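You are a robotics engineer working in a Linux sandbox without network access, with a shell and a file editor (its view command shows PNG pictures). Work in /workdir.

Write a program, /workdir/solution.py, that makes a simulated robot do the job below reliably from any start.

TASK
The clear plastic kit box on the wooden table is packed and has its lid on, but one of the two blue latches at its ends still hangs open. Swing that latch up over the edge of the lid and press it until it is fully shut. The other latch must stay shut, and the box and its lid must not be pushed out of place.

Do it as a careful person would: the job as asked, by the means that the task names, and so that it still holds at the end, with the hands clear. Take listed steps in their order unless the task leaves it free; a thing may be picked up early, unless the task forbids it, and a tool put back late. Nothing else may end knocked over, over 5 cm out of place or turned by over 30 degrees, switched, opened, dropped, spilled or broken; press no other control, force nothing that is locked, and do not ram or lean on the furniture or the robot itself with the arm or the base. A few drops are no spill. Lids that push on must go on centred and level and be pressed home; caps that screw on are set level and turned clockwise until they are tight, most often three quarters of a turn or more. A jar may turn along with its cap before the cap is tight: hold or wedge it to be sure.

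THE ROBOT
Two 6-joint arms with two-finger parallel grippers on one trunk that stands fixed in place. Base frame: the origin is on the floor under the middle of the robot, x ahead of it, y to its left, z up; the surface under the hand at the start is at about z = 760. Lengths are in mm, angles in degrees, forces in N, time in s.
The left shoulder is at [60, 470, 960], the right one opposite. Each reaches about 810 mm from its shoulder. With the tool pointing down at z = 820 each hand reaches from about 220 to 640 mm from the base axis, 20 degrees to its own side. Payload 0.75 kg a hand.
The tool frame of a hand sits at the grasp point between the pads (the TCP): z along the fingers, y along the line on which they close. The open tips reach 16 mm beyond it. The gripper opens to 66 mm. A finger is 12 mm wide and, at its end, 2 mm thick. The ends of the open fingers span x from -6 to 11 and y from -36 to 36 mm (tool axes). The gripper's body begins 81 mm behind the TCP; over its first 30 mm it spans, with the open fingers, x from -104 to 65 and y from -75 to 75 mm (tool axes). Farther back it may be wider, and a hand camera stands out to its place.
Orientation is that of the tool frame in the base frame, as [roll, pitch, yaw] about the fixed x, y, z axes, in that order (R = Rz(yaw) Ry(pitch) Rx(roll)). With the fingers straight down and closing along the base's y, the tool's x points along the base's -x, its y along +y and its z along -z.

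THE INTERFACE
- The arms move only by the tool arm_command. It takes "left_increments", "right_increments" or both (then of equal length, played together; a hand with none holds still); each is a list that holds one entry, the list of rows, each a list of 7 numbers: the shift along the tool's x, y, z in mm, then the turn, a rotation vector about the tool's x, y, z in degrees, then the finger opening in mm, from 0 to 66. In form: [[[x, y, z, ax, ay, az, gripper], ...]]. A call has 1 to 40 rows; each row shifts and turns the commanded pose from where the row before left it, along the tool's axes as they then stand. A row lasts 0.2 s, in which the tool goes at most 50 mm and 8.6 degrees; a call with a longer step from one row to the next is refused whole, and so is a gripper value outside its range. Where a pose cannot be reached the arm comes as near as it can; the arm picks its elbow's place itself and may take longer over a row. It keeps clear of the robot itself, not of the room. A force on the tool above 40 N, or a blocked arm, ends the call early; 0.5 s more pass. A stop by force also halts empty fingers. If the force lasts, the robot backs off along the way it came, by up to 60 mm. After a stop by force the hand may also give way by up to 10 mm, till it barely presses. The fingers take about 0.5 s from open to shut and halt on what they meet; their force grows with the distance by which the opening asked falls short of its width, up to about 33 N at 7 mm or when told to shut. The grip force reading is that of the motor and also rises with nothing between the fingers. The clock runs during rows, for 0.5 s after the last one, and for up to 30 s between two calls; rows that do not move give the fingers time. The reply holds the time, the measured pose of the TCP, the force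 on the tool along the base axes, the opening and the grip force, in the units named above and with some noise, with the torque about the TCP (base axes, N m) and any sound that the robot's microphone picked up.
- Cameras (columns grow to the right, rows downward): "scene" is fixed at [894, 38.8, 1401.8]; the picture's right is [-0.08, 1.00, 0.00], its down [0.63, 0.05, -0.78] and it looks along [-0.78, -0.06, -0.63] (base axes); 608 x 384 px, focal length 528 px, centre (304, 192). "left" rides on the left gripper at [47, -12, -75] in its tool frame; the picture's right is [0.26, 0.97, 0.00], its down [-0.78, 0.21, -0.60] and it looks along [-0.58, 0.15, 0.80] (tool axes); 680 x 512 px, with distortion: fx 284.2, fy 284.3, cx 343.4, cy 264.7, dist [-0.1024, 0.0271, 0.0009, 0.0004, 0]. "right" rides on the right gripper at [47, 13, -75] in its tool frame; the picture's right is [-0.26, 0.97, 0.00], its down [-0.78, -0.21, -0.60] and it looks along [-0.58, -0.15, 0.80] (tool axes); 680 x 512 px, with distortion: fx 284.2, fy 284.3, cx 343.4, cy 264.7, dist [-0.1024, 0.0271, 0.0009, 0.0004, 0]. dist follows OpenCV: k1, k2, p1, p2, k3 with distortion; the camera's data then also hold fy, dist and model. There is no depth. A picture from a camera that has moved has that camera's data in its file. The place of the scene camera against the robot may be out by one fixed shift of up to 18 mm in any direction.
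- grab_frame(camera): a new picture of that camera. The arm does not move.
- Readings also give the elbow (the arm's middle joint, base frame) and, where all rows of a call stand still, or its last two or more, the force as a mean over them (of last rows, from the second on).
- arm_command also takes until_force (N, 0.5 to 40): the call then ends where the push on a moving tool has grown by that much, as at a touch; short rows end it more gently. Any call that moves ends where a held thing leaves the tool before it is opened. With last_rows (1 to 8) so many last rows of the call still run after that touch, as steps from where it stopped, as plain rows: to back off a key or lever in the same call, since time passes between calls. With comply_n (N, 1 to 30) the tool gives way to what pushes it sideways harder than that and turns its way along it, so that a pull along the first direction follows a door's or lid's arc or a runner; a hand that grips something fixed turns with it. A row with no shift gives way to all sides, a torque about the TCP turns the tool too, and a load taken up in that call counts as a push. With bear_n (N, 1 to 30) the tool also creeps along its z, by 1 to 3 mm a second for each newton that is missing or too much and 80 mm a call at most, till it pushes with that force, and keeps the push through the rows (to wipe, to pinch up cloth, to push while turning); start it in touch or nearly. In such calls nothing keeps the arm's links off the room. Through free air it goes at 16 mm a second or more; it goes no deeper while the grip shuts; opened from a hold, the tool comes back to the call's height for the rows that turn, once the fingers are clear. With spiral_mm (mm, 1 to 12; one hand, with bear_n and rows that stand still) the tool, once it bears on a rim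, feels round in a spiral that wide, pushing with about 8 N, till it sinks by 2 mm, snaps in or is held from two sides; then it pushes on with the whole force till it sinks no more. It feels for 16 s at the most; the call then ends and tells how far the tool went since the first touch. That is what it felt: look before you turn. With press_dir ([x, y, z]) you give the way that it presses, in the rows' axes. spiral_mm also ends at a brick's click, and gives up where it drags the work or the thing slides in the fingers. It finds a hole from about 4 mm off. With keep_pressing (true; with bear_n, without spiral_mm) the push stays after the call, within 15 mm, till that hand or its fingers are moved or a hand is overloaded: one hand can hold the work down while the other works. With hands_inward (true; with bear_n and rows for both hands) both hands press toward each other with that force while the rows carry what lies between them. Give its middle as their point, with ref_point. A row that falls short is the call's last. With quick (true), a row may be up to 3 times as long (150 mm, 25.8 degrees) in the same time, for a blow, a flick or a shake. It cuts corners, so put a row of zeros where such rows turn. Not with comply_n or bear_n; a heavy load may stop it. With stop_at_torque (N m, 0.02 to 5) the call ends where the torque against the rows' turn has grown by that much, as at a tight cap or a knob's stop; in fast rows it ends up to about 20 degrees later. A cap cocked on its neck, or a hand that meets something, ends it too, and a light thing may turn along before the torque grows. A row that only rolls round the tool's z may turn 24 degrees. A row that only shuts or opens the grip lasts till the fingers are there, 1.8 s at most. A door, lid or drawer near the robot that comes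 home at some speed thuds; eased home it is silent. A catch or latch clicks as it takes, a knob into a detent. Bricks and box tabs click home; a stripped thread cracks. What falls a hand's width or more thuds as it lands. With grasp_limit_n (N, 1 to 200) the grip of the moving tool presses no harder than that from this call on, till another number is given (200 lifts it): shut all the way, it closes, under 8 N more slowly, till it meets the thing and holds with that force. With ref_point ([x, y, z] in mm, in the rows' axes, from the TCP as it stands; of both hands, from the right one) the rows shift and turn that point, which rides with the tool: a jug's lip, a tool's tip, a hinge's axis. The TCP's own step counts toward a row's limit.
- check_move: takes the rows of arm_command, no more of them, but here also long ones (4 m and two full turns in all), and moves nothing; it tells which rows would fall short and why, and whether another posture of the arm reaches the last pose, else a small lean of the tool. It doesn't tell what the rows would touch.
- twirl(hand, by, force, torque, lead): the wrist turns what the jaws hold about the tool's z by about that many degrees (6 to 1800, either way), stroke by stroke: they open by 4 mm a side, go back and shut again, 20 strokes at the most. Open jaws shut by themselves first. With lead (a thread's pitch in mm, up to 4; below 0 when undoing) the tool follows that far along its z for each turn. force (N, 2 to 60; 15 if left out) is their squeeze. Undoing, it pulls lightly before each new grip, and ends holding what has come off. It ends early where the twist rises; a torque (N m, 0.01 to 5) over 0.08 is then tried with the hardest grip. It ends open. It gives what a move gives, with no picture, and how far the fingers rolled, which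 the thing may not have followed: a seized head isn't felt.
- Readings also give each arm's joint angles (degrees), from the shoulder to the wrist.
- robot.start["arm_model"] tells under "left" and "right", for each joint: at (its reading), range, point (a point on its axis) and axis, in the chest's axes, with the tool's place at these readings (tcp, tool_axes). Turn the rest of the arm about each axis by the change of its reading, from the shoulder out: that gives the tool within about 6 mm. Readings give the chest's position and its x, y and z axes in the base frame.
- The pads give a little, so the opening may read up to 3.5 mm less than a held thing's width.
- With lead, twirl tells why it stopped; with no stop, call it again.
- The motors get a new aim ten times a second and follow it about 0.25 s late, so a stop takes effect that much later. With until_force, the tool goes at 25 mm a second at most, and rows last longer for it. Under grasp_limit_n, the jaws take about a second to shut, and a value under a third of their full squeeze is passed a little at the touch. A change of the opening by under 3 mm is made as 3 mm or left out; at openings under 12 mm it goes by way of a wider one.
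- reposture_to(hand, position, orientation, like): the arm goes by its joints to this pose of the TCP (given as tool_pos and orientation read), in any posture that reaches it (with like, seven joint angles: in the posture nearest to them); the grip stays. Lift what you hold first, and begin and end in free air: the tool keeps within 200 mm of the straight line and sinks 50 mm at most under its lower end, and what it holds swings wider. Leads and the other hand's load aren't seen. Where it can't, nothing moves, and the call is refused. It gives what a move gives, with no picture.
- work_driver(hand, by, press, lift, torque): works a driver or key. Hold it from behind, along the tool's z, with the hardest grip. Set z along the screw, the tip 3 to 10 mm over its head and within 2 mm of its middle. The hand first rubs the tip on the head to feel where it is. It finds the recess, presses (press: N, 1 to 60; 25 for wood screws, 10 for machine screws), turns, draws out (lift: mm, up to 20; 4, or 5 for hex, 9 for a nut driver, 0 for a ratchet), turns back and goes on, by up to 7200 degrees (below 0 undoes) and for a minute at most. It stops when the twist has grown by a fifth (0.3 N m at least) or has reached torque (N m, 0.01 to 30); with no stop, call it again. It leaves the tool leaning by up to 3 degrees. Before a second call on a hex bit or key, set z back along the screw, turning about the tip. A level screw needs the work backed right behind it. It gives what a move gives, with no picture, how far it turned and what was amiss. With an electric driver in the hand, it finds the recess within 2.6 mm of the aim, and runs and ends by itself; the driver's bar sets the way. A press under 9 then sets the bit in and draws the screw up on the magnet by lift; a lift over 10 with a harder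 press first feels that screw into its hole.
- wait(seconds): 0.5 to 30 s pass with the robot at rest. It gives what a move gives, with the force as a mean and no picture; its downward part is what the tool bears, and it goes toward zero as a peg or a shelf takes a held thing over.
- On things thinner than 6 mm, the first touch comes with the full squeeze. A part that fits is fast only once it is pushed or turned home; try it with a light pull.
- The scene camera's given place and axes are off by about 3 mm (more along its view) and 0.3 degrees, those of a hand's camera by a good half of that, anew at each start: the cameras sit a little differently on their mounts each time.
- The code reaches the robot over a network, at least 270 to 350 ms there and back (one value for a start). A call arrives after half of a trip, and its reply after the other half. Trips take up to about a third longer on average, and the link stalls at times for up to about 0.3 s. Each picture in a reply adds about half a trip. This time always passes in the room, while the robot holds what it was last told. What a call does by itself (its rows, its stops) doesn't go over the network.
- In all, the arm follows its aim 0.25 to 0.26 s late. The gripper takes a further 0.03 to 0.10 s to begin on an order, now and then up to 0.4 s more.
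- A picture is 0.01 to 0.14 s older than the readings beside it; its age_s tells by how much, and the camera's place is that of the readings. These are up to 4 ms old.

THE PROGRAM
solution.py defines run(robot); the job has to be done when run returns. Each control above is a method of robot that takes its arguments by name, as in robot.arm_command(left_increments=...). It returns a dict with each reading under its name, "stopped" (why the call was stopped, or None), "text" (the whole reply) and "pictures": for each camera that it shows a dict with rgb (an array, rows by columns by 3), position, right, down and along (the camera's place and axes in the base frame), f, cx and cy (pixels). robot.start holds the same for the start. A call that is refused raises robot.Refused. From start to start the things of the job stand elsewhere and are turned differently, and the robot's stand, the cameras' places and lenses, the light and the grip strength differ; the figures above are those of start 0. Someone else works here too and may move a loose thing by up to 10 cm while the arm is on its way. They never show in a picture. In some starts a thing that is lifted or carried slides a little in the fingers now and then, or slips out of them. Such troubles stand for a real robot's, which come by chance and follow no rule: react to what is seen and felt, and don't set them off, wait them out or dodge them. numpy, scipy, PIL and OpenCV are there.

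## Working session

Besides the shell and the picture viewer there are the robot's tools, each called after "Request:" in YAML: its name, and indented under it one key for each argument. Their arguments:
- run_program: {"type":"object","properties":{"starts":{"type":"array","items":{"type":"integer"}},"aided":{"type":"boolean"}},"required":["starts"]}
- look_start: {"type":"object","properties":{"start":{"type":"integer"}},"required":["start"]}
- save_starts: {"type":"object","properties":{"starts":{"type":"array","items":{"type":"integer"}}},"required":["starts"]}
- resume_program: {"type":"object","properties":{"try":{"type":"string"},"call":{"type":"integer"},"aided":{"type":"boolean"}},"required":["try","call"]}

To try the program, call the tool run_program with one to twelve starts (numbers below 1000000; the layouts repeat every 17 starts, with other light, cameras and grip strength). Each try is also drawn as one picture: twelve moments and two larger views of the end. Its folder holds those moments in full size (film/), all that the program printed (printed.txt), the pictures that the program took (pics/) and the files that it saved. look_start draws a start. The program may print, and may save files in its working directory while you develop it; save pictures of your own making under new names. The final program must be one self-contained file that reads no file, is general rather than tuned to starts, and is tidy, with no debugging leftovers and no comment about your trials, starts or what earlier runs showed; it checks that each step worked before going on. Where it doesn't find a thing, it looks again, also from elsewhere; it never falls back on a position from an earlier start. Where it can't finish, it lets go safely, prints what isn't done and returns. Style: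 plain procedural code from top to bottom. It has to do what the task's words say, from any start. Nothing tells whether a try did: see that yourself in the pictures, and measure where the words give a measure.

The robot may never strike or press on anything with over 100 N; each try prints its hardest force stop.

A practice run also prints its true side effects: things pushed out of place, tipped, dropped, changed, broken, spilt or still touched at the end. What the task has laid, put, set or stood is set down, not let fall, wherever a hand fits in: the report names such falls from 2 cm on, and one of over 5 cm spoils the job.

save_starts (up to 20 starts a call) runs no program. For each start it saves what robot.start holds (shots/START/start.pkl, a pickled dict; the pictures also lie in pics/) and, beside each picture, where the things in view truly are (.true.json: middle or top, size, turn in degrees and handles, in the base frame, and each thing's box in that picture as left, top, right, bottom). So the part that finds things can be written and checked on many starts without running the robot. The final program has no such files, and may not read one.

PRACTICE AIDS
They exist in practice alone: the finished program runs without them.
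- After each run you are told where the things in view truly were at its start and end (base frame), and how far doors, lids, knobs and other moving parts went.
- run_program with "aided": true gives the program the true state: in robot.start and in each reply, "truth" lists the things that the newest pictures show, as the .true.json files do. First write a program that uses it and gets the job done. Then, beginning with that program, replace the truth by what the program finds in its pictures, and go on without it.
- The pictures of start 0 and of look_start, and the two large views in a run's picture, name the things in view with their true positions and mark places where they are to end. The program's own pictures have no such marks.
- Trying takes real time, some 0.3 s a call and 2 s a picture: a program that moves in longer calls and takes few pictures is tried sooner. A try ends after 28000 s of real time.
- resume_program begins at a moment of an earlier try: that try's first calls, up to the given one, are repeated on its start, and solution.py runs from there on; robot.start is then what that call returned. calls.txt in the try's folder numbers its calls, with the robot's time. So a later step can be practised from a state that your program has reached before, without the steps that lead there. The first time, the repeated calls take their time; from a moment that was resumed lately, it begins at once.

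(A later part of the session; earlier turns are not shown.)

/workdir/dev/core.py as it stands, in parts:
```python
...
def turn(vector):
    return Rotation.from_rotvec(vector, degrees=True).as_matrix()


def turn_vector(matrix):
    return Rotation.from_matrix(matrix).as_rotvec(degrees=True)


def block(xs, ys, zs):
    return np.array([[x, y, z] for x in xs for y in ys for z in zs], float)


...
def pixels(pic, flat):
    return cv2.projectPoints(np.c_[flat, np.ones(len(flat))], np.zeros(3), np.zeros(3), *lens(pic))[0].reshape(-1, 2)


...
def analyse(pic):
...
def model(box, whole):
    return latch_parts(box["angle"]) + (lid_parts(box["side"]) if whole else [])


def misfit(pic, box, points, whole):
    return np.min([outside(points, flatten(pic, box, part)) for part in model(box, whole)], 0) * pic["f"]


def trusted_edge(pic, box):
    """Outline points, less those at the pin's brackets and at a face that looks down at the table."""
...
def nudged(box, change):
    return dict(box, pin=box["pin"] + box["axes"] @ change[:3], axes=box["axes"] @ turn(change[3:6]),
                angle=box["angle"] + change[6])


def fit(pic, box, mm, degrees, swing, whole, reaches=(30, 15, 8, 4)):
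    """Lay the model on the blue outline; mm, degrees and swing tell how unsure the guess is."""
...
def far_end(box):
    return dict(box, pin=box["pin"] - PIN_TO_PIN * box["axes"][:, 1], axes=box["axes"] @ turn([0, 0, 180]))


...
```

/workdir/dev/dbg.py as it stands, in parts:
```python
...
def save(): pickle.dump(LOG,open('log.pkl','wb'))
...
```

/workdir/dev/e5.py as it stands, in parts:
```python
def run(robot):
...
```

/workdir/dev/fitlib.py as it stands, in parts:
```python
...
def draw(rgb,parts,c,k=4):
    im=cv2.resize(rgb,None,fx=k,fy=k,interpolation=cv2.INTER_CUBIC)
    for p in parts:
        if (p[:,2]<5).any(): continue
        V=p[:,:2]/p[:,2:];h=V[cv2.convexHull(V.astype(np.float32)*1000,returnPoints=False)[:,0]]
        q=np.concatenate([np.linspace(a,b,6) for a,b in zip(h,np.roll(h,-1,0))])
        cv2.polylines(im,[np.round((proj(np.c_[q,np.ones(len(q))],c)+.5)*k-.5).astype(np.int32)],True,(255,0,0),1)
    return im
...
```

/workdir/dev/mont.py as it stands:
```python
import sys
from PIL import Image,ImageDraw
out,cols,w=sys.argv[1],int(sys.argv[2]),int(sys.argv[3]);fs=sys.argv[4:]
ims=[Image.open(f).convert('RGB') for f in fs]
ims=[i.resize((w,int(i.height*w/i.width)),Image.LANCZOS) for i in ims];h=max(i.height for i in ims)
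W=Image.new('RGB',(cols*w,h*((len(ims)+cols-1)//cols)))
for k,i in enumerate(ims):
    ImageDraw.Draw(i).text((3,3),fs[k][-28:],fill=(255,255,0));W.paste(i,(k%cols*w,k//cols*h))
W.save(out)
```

Request:
run_program:
  starts: [4]
  aided: true

```text
start 4: the program ran to its end; ended at 94 s after 64 calls; force stops 0; side effects: none; picture: runs/006_start4/film.png
truly, at the start (base frame, mm): table box left latch middle [470.0, 23.0, 879.0], turned to 148.0 degrees (shut 0.0, open 150.0); table box carry handle middle [457.0, -150.0, 927.0], turned to -0.0 degrees (shut 0.0, open 92.0); box lid middle [470.0, -150.0, 916.0], turned -90.0 degrees; storage box middle [470.0, -150.0, 840.0], turned -90.0 degrees; hand weight middle [470.0, -150.0, 798.0], turned -90.0 degrees; table box right latch middle [470.0, -320.0, 918.0], turned to -0.0 degrees (shut 0.0, open 150.0)
truly, at the end (base frame, mm): table box left latch middle [468.0, 19.0, 918.0], turned to -0.0 degrees (shut 0.0, open 150.0); table box right latch middle [470.0, -320.0, 918.0], turned to -0.0 degrees (shut 0.0, open 150.0); storage box middle [469.0, -150.0, 840.0], turned -90.0 degrees; box lid middle [469.0, -150.0, 916.0], turned -90.0 degrees; hand weight middle [469.0, -150.0, 798.0], turned -90.0 degrees; table box carry handle middle [456.0, -150.0, 927.0], turned to -0.0 degrees (shut 0.0, open 92.0)
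truly, parts that move: table box left latch turns from 0 (shut) to 150 (open) degrees: 148 at the start, -0 to 148 on the way, -0 at the end; table box carry handle turns from 0 (shut) to 92 (open) degrees: -0 at the start, -0 to -0 on the way, -0 at the end; table box right latch turns from 0 (shut) to 150 (open) degrees: -0 at the start, -0 to -0 on the way, -0 at the end
98.0] F [-13.   1.   5.] e [ 0.2  1.  -0.5]
R-10    tip [ -0.5  -9.9 -41.8] pin [ 489.3 -329.1  914.3] [ -4.4  -4.7 176.4] ang 148  | true 23.5 [470.0, 16.0, 898.0] F [ 6. -2. -8.] e [ 0.2 -0.9 -0.5]
R-12    tip [  3.  -12.1 -46.9] pin [ 489.3 -329.1  914.3] [ -4.4  -4.7 176.4] ang 148  | true 23.5 [470.0, 16.0, 898.0] F [ 2. -2.  5.] e [0.2 1.2 0.2]
R-14    tip [  0.3 -13.8 -42.2] pin [ 489.3 -329.1  914.3] [ -4.4  -4.7 176.4] ang 148  | true 23.5 [470.0, 16.0, 898.0] F [-0. -2. -9.] e [ 0.2 -0.8 -0.6]
R-16    tip [ -0.  -15.1 -45.2] pin [ 489.3 -329.1  914.3] [ -4.4  -4.7 176.4] ang 148  | true 23.5 [470.0, 16.0, 898.0] F [-8. -1.  6.] e [ 0.3  1.3 -0.5]
R-18    tip [  0.1 -15.6 -45.7] pin [ 489.3 -329.1  914.3] [ -4.4  -4.7 176.4] ang 148  | true 23.5 [470.0, 16.0, 898.0] F [-12.  -4.   3.] e [ 0.5  1.2 -0.4]
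R-20    tip [ -0.4 -15.6 -45.4] pin [ 489.3 -329.1  914.3] [ -4.4  -4.7 176.4] ang 148  | true 23.5 [470.0, 16.0, 898.0] F [  6.  -6. -12.] e [ 0.7 -1.3 -0.5]
F4      tip [-0.2 17.  17.5] pin [470.8  12.8 893. ] [ 0.  -3.2  1.4] ang 146 ov 0.28 | true 21.4 [470.0, 15.0, 898.0] F [ 2.  2. -4.] e [ 0.5 -0.1 -0.4]
       R [  1.3 -16.1 -46.5] [10. -2. -5.]
F6      tip [-0.3 16.9 17.5] pin [470.8  12.8 893. ] [ 0.  -3.2  1.4] ang 146 ov 0.28 | true 21.1 [469.0, 15.0, 898.0] F [ 1.  6. -6.] e [ 0.8 -0.1 -0.5]
       R [  1.7 -15.8 -46.4] [ 8. -2. -5.]
F8      tip [-0.6 16.8 17.8] pin [470.8  12.8 893. ] [ 0.  -3.2  1.4] ang 146 ov 0.28 | true 20.1 [469.0, 15.0, 898.0] F [ 0.  7. -5.] e [ 1.1 -0.1 -0.6]
       R [  2.4 -15.8 -45.9] [-4.  0. -4.]
F10     tip [-0.8 15.9 18.5] pin [470.8  12.8 893. ] [ 0.  -3.2  1.4] ang 146 ov 0.27 | true 17.5 [469.0, 15.0, 898.0] F [-2. 10. -4.] e [ 1.3 -0.1 -0.6]
       R [  2.5 -15.7 -45.9] [ 5. -6. -3.]
F12     tip [-0.9 15.6 18.7] pin [470.8  12.8 893. ] [ 0.  -3.2  1.4] ang 146 ov 0.27 | true 16.5 [469.0, 15.0, 898.0] F [-3. 12. -4.] e [ 1.6 -0.  -0.8]
       R [  2.6 -15.8 -45.9] [10. -9. -4.]
   >> ['heard: click']
F14     tip [-4.9 10.6 20.3] pin [470.8  12.8 893. ] [ 0.  -3.2  1.4] ang 146 ov 0.25 | true -0.0 [468.0, 16.0, 898.0] F [-10.  14.  -1.] e [ 1.3 -0.  -0.5]
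       R [  3.2 -16.7 -45.9] [ 7. -9. -4.]
back    tip [-2.4 40.  26.2] pin [472.6  18.1 890.6] [ 0.6 -3.3  1.9] ang -9 ov 0.92 | true -0.0 [468.0, 16.0, 898.0] F [ 14.  -7. -10.] e [-0.2 -1.1  0.3]
a       tip [ 8.1 64.6 45.6] pin [473.8  25.  896.5] [ 1.1 -3.3  0.1] ang -2 ov 0.94 | true -0.0 [468.0, 16.0, 898.0] F [ 1.  0. -8.] e [ 0.2 -1.2 -0.6]
```

```bash
cd /workdir; d=$(ls -d runs/* | tail -1); echo $d; head -26 $d/printed.txt | sed 's/  */ /g'; python3 dev/mont.py pics/z.png 3 560 $(ls $d/pics/*right.png | tail -3) $(ls $d/pics/*scene.png | tail -1) $(ls $d/pics/*left.png | tail -2)
```

```text
runs/006_start4
R tip [-15.2 55.8 32. ] pin [ 488.9 -329. 916.6] [ -3.5 -0.9 177.7] ang 148 | true 148.0 [470.0, 16.0, 898.0] F [-14. 5. 1.] e [-0.1 1.2 -0.4]
0.8531541620007466
R tip [-28. 46.1 23.7] pin [ 489.3 -329.1 914.3] [ -4.4 -4.7 176.4] ang 148 | true 148.0 [470.0, 16.0, 898.0] F [ 2. -2. 5.] e [0.1 1.3 0.3]
0.8805962088891289
b tip [19.3 72. 56.2] pin [476.5 14.9 889.8] [-0.1 -3.2 1.3] ang 147 ov 0.98 | true 148.0 [470.0, 16.0, 898.0] F [-13. 6. 5.] e [ 0.2 1.2 -0.5]
c tip [ 6.2 41.2 -42.8] pin [471.4 13.1 891.7] [-0. -3.4 1.3] ang 147 ov 0.80 | true 148.0 [470.0, 16.0, 898.0] F [-12. 5. 9.] e [-0.2 1.2 -0.3]
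e tip [ 0.6 -5.7 -40.1] pin [470.8 12.8 893. ] [ 0. -3.2 1.4] ang 146 ov 0.90 | true 148.0 [470.0, 16.0, 898.0] F [ 8. -6. -10.] e [ 0.2 -1.3 0.4]
up tip [ 0.7 17.1 13.7] pin [470.8 12.8 893. ] [ 0. -3.2 1.4] ang 146 ov 0.29 | true 23.5 [470.0, 16.0, 898.0] F [ 15. -6. -14.] e [ 0.4 -1.6 0.1]
R-2 tip [ 1.6 -1.4 -46.6] pin [ 489.3 -329.1 914.3] [ -4.4 -4.7 176.4] ang 148 | true 23.5 [470.0, 16.0, 898.0] F [ 2. -2. 6.] e [0.3 1.1 0.3]
R-4 tip [ -1.3 -2.9 -41.4] pin [ 489.3 -329.1 914.3] [ -4.4 -4.7 176.4] ang 148 | true 23.5 [470.0, 16.0, 898.0] F [ 4. -1. -8.] e [ 0.4 -0.9 -0.3]
R-6 tip [ 3.1 -6.7 -46.4] pin [ 489.3 -329.1 914.3] [ -4.4 -4.7 176.4] ang 148 | true 23.5 [470.0, 16.0, 898.0] F [ 0. -2. 6.] e [0.1 1.3 0.2]
R-8 tip [ 1.2 -8. -46.7] pin [ 489.3 -329.1 914.3] [ -4.4 -4.7 176.4] ang 148 | true 23.5 [470.0, 16.0, 898.0] F [-13. 1. 5.] e [ 0.2 1. -0.5]
R-10 tip [ -0.5 -9.9 -41.8] pin [ 489.3 -329.1 914.3] [ -4.4 -4.7 176.4] ang 148 | true 23.5 [470.0, 16.0, 898.0] F [ 6. -2. -8.] e [ 0.2 -0.9 -0.5]
R-12 tip [ 3. -12.1 -46.9] pin [ 489.3 -329.1 914.3] [ -4.4 -4.7 176.4] ang 148 | true 23.5 [470.0, 16.0, 898.0] F [ 2. -2. 5.] e [0.2 1.2 0.2]
R-14 tip [ 0.3 -13.8 -42.2] pin [ 489.3 -329.1 914.3] [ -4.4 -4.7 176.4] ang 148 | true 23.5 [470.0, 16.0, 898.0] F [-0. -2. -9.] e [ 0.2 -0.8 -0.6]
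R-16 tip [ -0. -15.1 -45.2] pin [ 489.3 -329.1 914.3] [ -4.4 -4.7 176.4] ang 148 | true 23.5 [470.0, 16.0, 898.0] F [-8. -1. 6.] e [ 0.3 1.3 -0.5]
R-18 tip [ 0.1 -15.6 -45.7] pin [ 489.3 -329.1 914.3] [ -4.4 -4.7 176.4] ang 148 | true 23.5 [470.0, 16.0, 898.0] F [-12. -4. 3.] e [ 0.5 1.2 -0.4]
R-20 tip [ -0.4 -15.6 -45.4] pin [ 489.3 -329.1 914.3] [ -4.4 -4.7 176.4] ang 148 | true 23.5 [470.0, 16.0, 898.0] F [ 6. -6. -12.] e [ 0.7 -1.3 -0.5]
F4 tip [-0.2 17. 17.5] pin [470.8 12.8 893. ] [ 0. -3.2 1.4] ang 146 ov 0.28 | true 21.4 [470.0, 15.0, 898.0] F [ 2. 2. -4.] e [ 0.5 -0.1 -0.4]
 R [ 1.3 -16.1 -46.5] [10. -2. -5.]
F6 tip [-0.3 16.9 17.5] pin [470.8 12.8 893. ] [ 0. -3.2 1.4] ang 146 ov 0.28 | true 21.1 [469.0, 15.0, 898.0] F [ 1. 6. -6.] e [ 0.8 -0.1 -0.5]
 R [ 1.7 -15.8 -46.4] [ 8. -2. -5.]
F8 tip [-0.6 16.8 17.8] pin [470.8 12.8 893. ] [ 0. -3.2 1.4] ang 146 ov 0.28 | true 20.1 [469.0, 15.0, 898.0] F [ 0. 7. -5.] e [ 1.1 -0.1 -0.6]
 R [ 2.4 -15.8 -45.9] [-4. 0. -4.]
F10 tip [-0.8 15.9 18.5] pin [470.8 12.8 893. ] [ 0. -3.2 1.4] ang 146 ov 0.27 | true 17.5 [469.0, 15.0, 898.0] F [-2. 10. -4.] e [ 1.3 -0.1 -0.6]
 R [ 2.5 -15.7 -45.9] [ 5. -6. -3.]
```

View /workdir/pics/z.png

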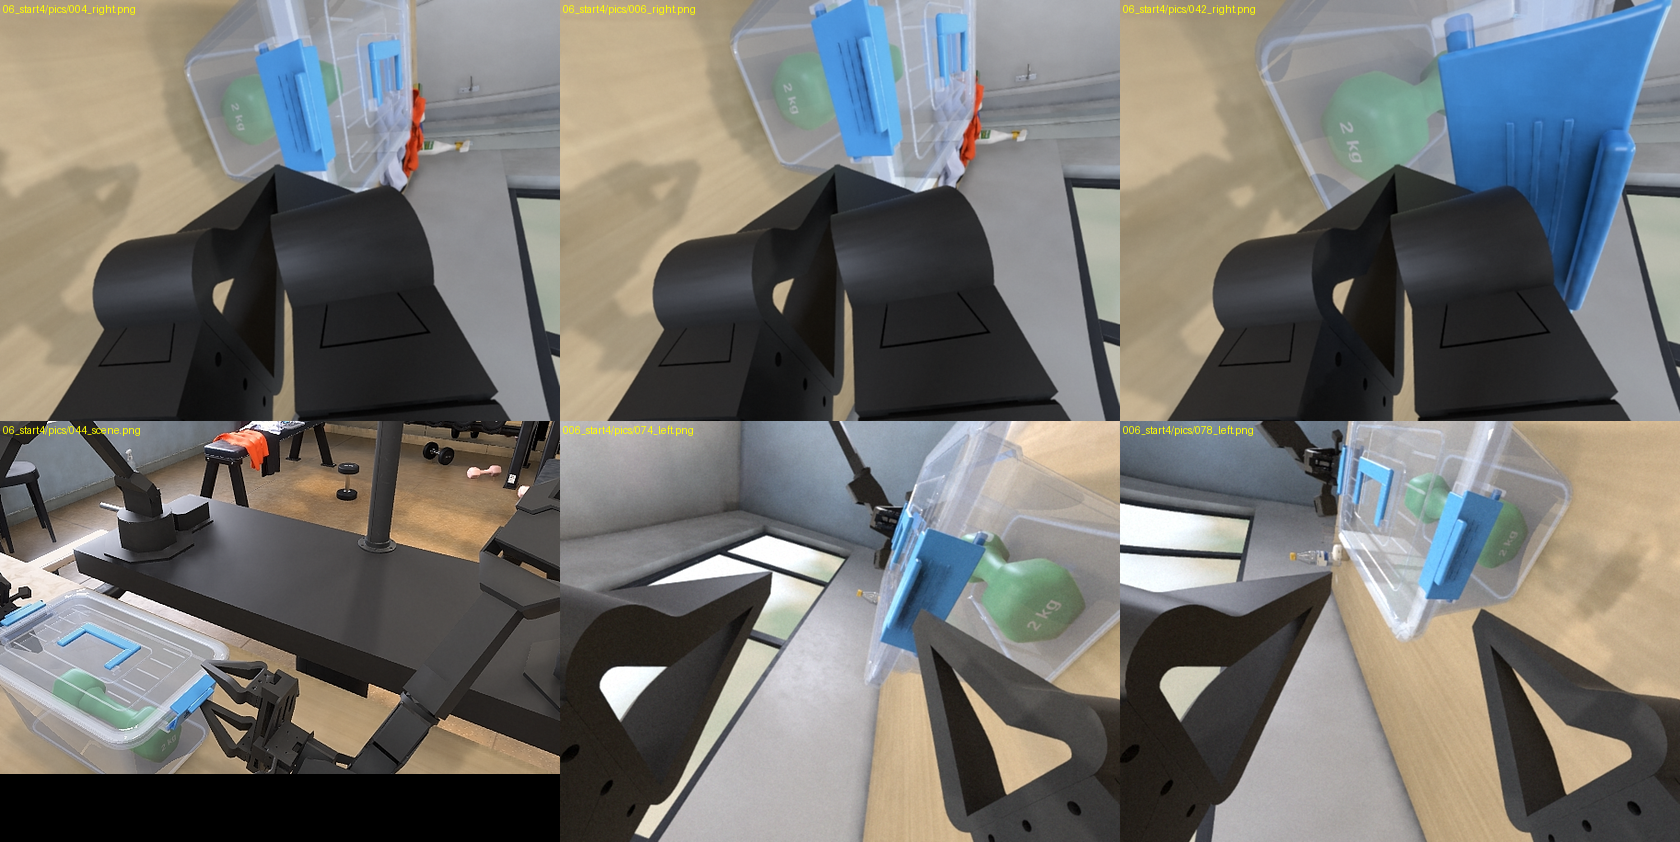

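```bash
cd /workdir; cat > dev/f5.py <<'E'
import sys,pickle,json; sys.path.insert(0,'dev')
import core; from core import *
from fitlib import draw
from PIL import Image
from scipy.optimize import least_squares
from scipy.sparse import lil_matrix
np.set_printoptions(linewidth=200,suppress=True,precision=1)
s=dict(r=2.8,w=37.8,o0=4.5,o1=6.5,u0=0,u1=29.5,hw=34,ho=-9.4,hu0=26.9,hu1=30.2,tw=21.3,to=14.5,tu0=25,tu1=29.6,tilt=0,gu0=26.4,gu1=31.4,gl=54,gb=11.5,ga0=-31,ga1=-17,ga2=23,dil=0)
CUR=dict(s)
def lp(angle):
    s=CUR;ring=np.radians(np.arange(0,360,30))
    pin=np.array([[x,s['r']*np.cos(a),s['r']*np.sin(a)] for x in(-42,42) for a in ring])
    tab=block((-s['tw'],s['tw']),(s['o0'],s['to']),(s['tu0'],s['tu1']));tab[:,2]-=(s['to']-tab[:,1])*s['tilt']*.05
    P=[pin,block((-s['w'],s['w']),(s['o0'],s['o1']),(s['u0'],s['u1'])),block((-s['hw'],s['hw']),(s['ho'],s['o1']),(s['hu0'],s['hu1'])),tab]
    R=turn([-angle,0,0]);return [p@R.T for p in P]
def lid(side):
    s=CUR;y=-166;z=(s['gu0'],s['gu1']);L=s['gl'];b=s['gb']
    return [block((s['ga0'],s['ga1']),(y-L,y+L),z),block((s['ga0'],s['ga2']),(y-L,y-L+b),z),block((s['ga0'],s['ga2']),(y+L-b,y+L),z)]+[p*[1,-1,1]-[0,332,0] for p in lp(0)[1:]]
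core.latch_parts=lp;core.lid_parts=lid
V=[]
for k in (3,6,8,9,10,13):
    d=pickle.load(open(f'shots/{k}/start.pkl','rb'))
    t=[t for t in json.load(open(f'shots/{k}/pics/000_scene.true.json'))['things'] if 'left latch' in t['name']][0]
    pic=analyse(d['pictures']['scene']);V.append(dict(pic=pic,box=fit(pic,dict(pin=np.array(t['pivot']),axes=np.eye(3),angle=148,side=1),15,.3,.01,True),whole=True,sig=.2))
def add(run,sel):
    L=pickle.load(open(f'runs/{run}/log.pkl','rb'));last=None
    for l in L:
        if l[0]=='pic' and l[1]!='start': last=l
        if l[0]=='box' and l[1] in sel:
            pic=analyse(last[2]['pictures'][last[1]]);t=[t for t in last[2]['truth'] if 'left latch' in t['name']]
            b=l[2]
            if l[1]=='R': b=far_end(b)
            b=dict(b,angle=t[0]['now'] if t else 148);whole=l[1] in('a','b','b2','R','back')
            V.append(dict(pic=pic,box=fit(pic,b,5,1,.01,whole),whole=whole,sig=3 if whole else .7,tag=run[:3]+l[1]))
add('005_start4',['a','b','b2','b3','e','2,-27','10,-20','15,-8','16,0','16,8','15,19','back'])
add('006_start4',['R','back','a'])
def rob(r,sc): return np.sign(r)*np.sqrt(np.log1p((r/sc)**2))
keys=list(s);s0=dict(s)
for rep in range(2):
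  for v in V:
    P=trusted_edge(v['pic'],v['box']);v['pts']=P[np.abs(misfit(v['pic'],v['box'],P,v['whole']))<5][::2]
  def full(z):
    CUR.update(zip(keys,z[:len(keys)]));out=[]
    for i,v in enumerate(V):
        x=z[len(keys)+6*i:][:6];out.append(rob(misfit(v['pic'],nudged(v['box'],np.r_[x,0]),v['pts'],v['whole'])-CUR['dil'],.7));out.append(x[3:]/v['sig'])
    out.append((z[:len(keys)]-[s0[k] for k in keys])*.7)
    return np.concatenate(out)
  z=np.r_[[CUR[k] for k in keys],np.zeros(6*len(V))]
  J=lil_matrix((len(full(z)),len(z)));J[:,:len(keys)]=1;o=0
  for i,v in enumerate(V): n=len(v['pts'])+3;J[o:o+n,len(keys)+6*i:len(keys)+6*i+6]=1;o+=n
  z=least_squares(full,z,jac_sparsity=J,max_nfev=40,x_scale='jac').x;full(z)
  print({k:round(float(a),1) for k,a in CUR.items()})
  for i,v in enumerate(V): v['box']=nudged(v['box'],np.r_[z[len(keys)+6*i:][:6],0])
T=[]
for i,v in enumerate(V):
    b=v['box'];pic=v['pic'];print(i,v.get('tag'),b['pin'],turn_vector(b['axes']),b['angle'],np.median(np.abs(misfit(pic,b,v['pts'],v['whole']))).round(2))
    if i in(10,12,14,15,17,20,21,22):
        cp=[(p@b['axes'].T+b['pin']-pic['position'])@pic['axes'] for p in core.model(b,True)];im=draw(pic['rgb'],cp,pic);c=cp[7 if v['tag'][-1]=='R' else 1].mean(0);u=pixels(pic,[c[:2]/c[2]])[0]*4;h=70*284*4/c[2]*.85
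        T.append(np.array(Image.fromarray(im).crop((int(u[0]-h),int(u[1]-h),int(u[0]+h),int(u[1]+h))).resize((450,450),Image.LANCZOS)))
Image.fromarray(np.vstack([np.hstack(T[:4]),np.hstack(T[4:])])).save('pics/z.png')
E
time python3 dev/f5.py
```

```text
{'r': 3.0, 'w': 38.0, 'o0': 5.1, 'o1': 7.1, 'u0': -1.2, 'u1': 30.0, 'hw': 33.8, 'ho': -9.7, 'hu0': 27.0, 'hu1': 30.3, 'tw': 21.2, 'to': 14.4, 'tu0': 24.7, 'tu1': 29.7, 'tilt': -0.2, 'gu0': 26.6, 'gu1': 31.6, 'gl': 54.5, 'gb': 12.9, 'ga0': -31.3, 'ga1': -16.4, 'ga2': 23.4, 'dil': -0.6}
{'r': 2.9, 'w': 37.7, 'o0': 5.1, 'o1': 7.1, 'u0': -1.8, 'u1': 29.8, 'hw': 33.4, 'ho': -9.4, 'hu0': 26.9, 'hu1': 30.1, 'tw': 21.0, 'to': 14.3, 'tu0': 24.8, 'tu1': 29.6, 'tilt': -0.4, 'gu0': 26.5, 'gu1': 31.7, 'gl': 54.3, 'gb': 12.6, 'ga0': -31.2, 'ga1': -16.4, 'ga2': 23.3, 'dil': -0.6}
0 None [464.7 -26.4 899.8] [ 0.4 -0.2 -0.1] 147.9999951683885 0.51
1 None [459.2  27.9 893.7] [-0.1 -0.1  0. ] 148.0000040576301 0.63
2 None [476.1 -36.8 893.5] [-0.1 -0.1 -0.5] 148.00001081570798 0.44
3 None [466.3  15.5 895.4] [0.4 0.  0.5] 148.0000095648881 0.49
4 None [516.9  16.7 901. ] [ 0.5 -0.1 -0.3] 148.000000134978 0.45
5 None [457.5  12.9 895. ] [-0.6 -0.  -0.1] 148.00003525567652 0.61
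6 005a [475.3  19.  893.6] [ 0.6 -3.7 -0.2] 148.00000916403414 0.58
7 005b [476.4  17.3 891.9] [ 1.  -3.   1.1] 148.00000018445863 0.64
8 005b2 [475.1  17.1 891.1] [ 1.2 -3.1  1.2] 147.99993528242055 0.81
9 005b3 [472.6  15.5 891.6] [ 1.4 -3.6  2.7] 147.99999606473085 0.61
10 005e [471.   13.9 893. ] [ 3.6 -2.4  2.5] 147.99989439700417 0.62
11 0052,-27 [471.6  14.8 892.5] [ 3.1 -2.9  2.4] 132.9999132768476 0.58
12 00510,-20 [472.2  15.1 892.5] [ 1.6 -2.9  1.2] 106.69997394219007 0.58
13 00515,-8 [470.3  18.3 892. ] [ 3.4 -2.6 -1.5] 82.09985459773473 0.58
14 00516,0 [470.9  17.7 892.9] [ 1.6 -2.8 -0.8] 65.19999215563588 0.6
15 00516,8 [473.   16.3 892.2] [ 1.7 -2.9  0.5] 37.69991432940794 0.67
16 00515,19 [473.3  16.4 892.4] [ 1.3 -2.9  0.2] 25.299870958054193 0.68
17 005back [479.8  -7.4 891.9] [ 1.1 -2.9  0.4] 25.900023208294932 0.66
18 005a [481.5  -6.1 892. ] [ 0.4 -4.  -1. ] 25.900076723504988 0.81
19 006R [508.8   7.6 920.3] [ 0.9 -2.9 -3.5] 147.9999948279191 0.78
20 006R [511.8   7.  936.9] [ 4.1 -3.4 -4.1] 147.99997997166784 0.72
21 006back [472.3  15.8 891.2] [ 0.7 -3.4  2.1] -2.8557709287835518e-05 0.86
22 006a [473.6  19.9 893.7] [ 0.8 -3.2  0.1] -2.340747762607679e-05 0.68
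real	0m32.596s
user	0m32.360s
sys	0m0.326s
```

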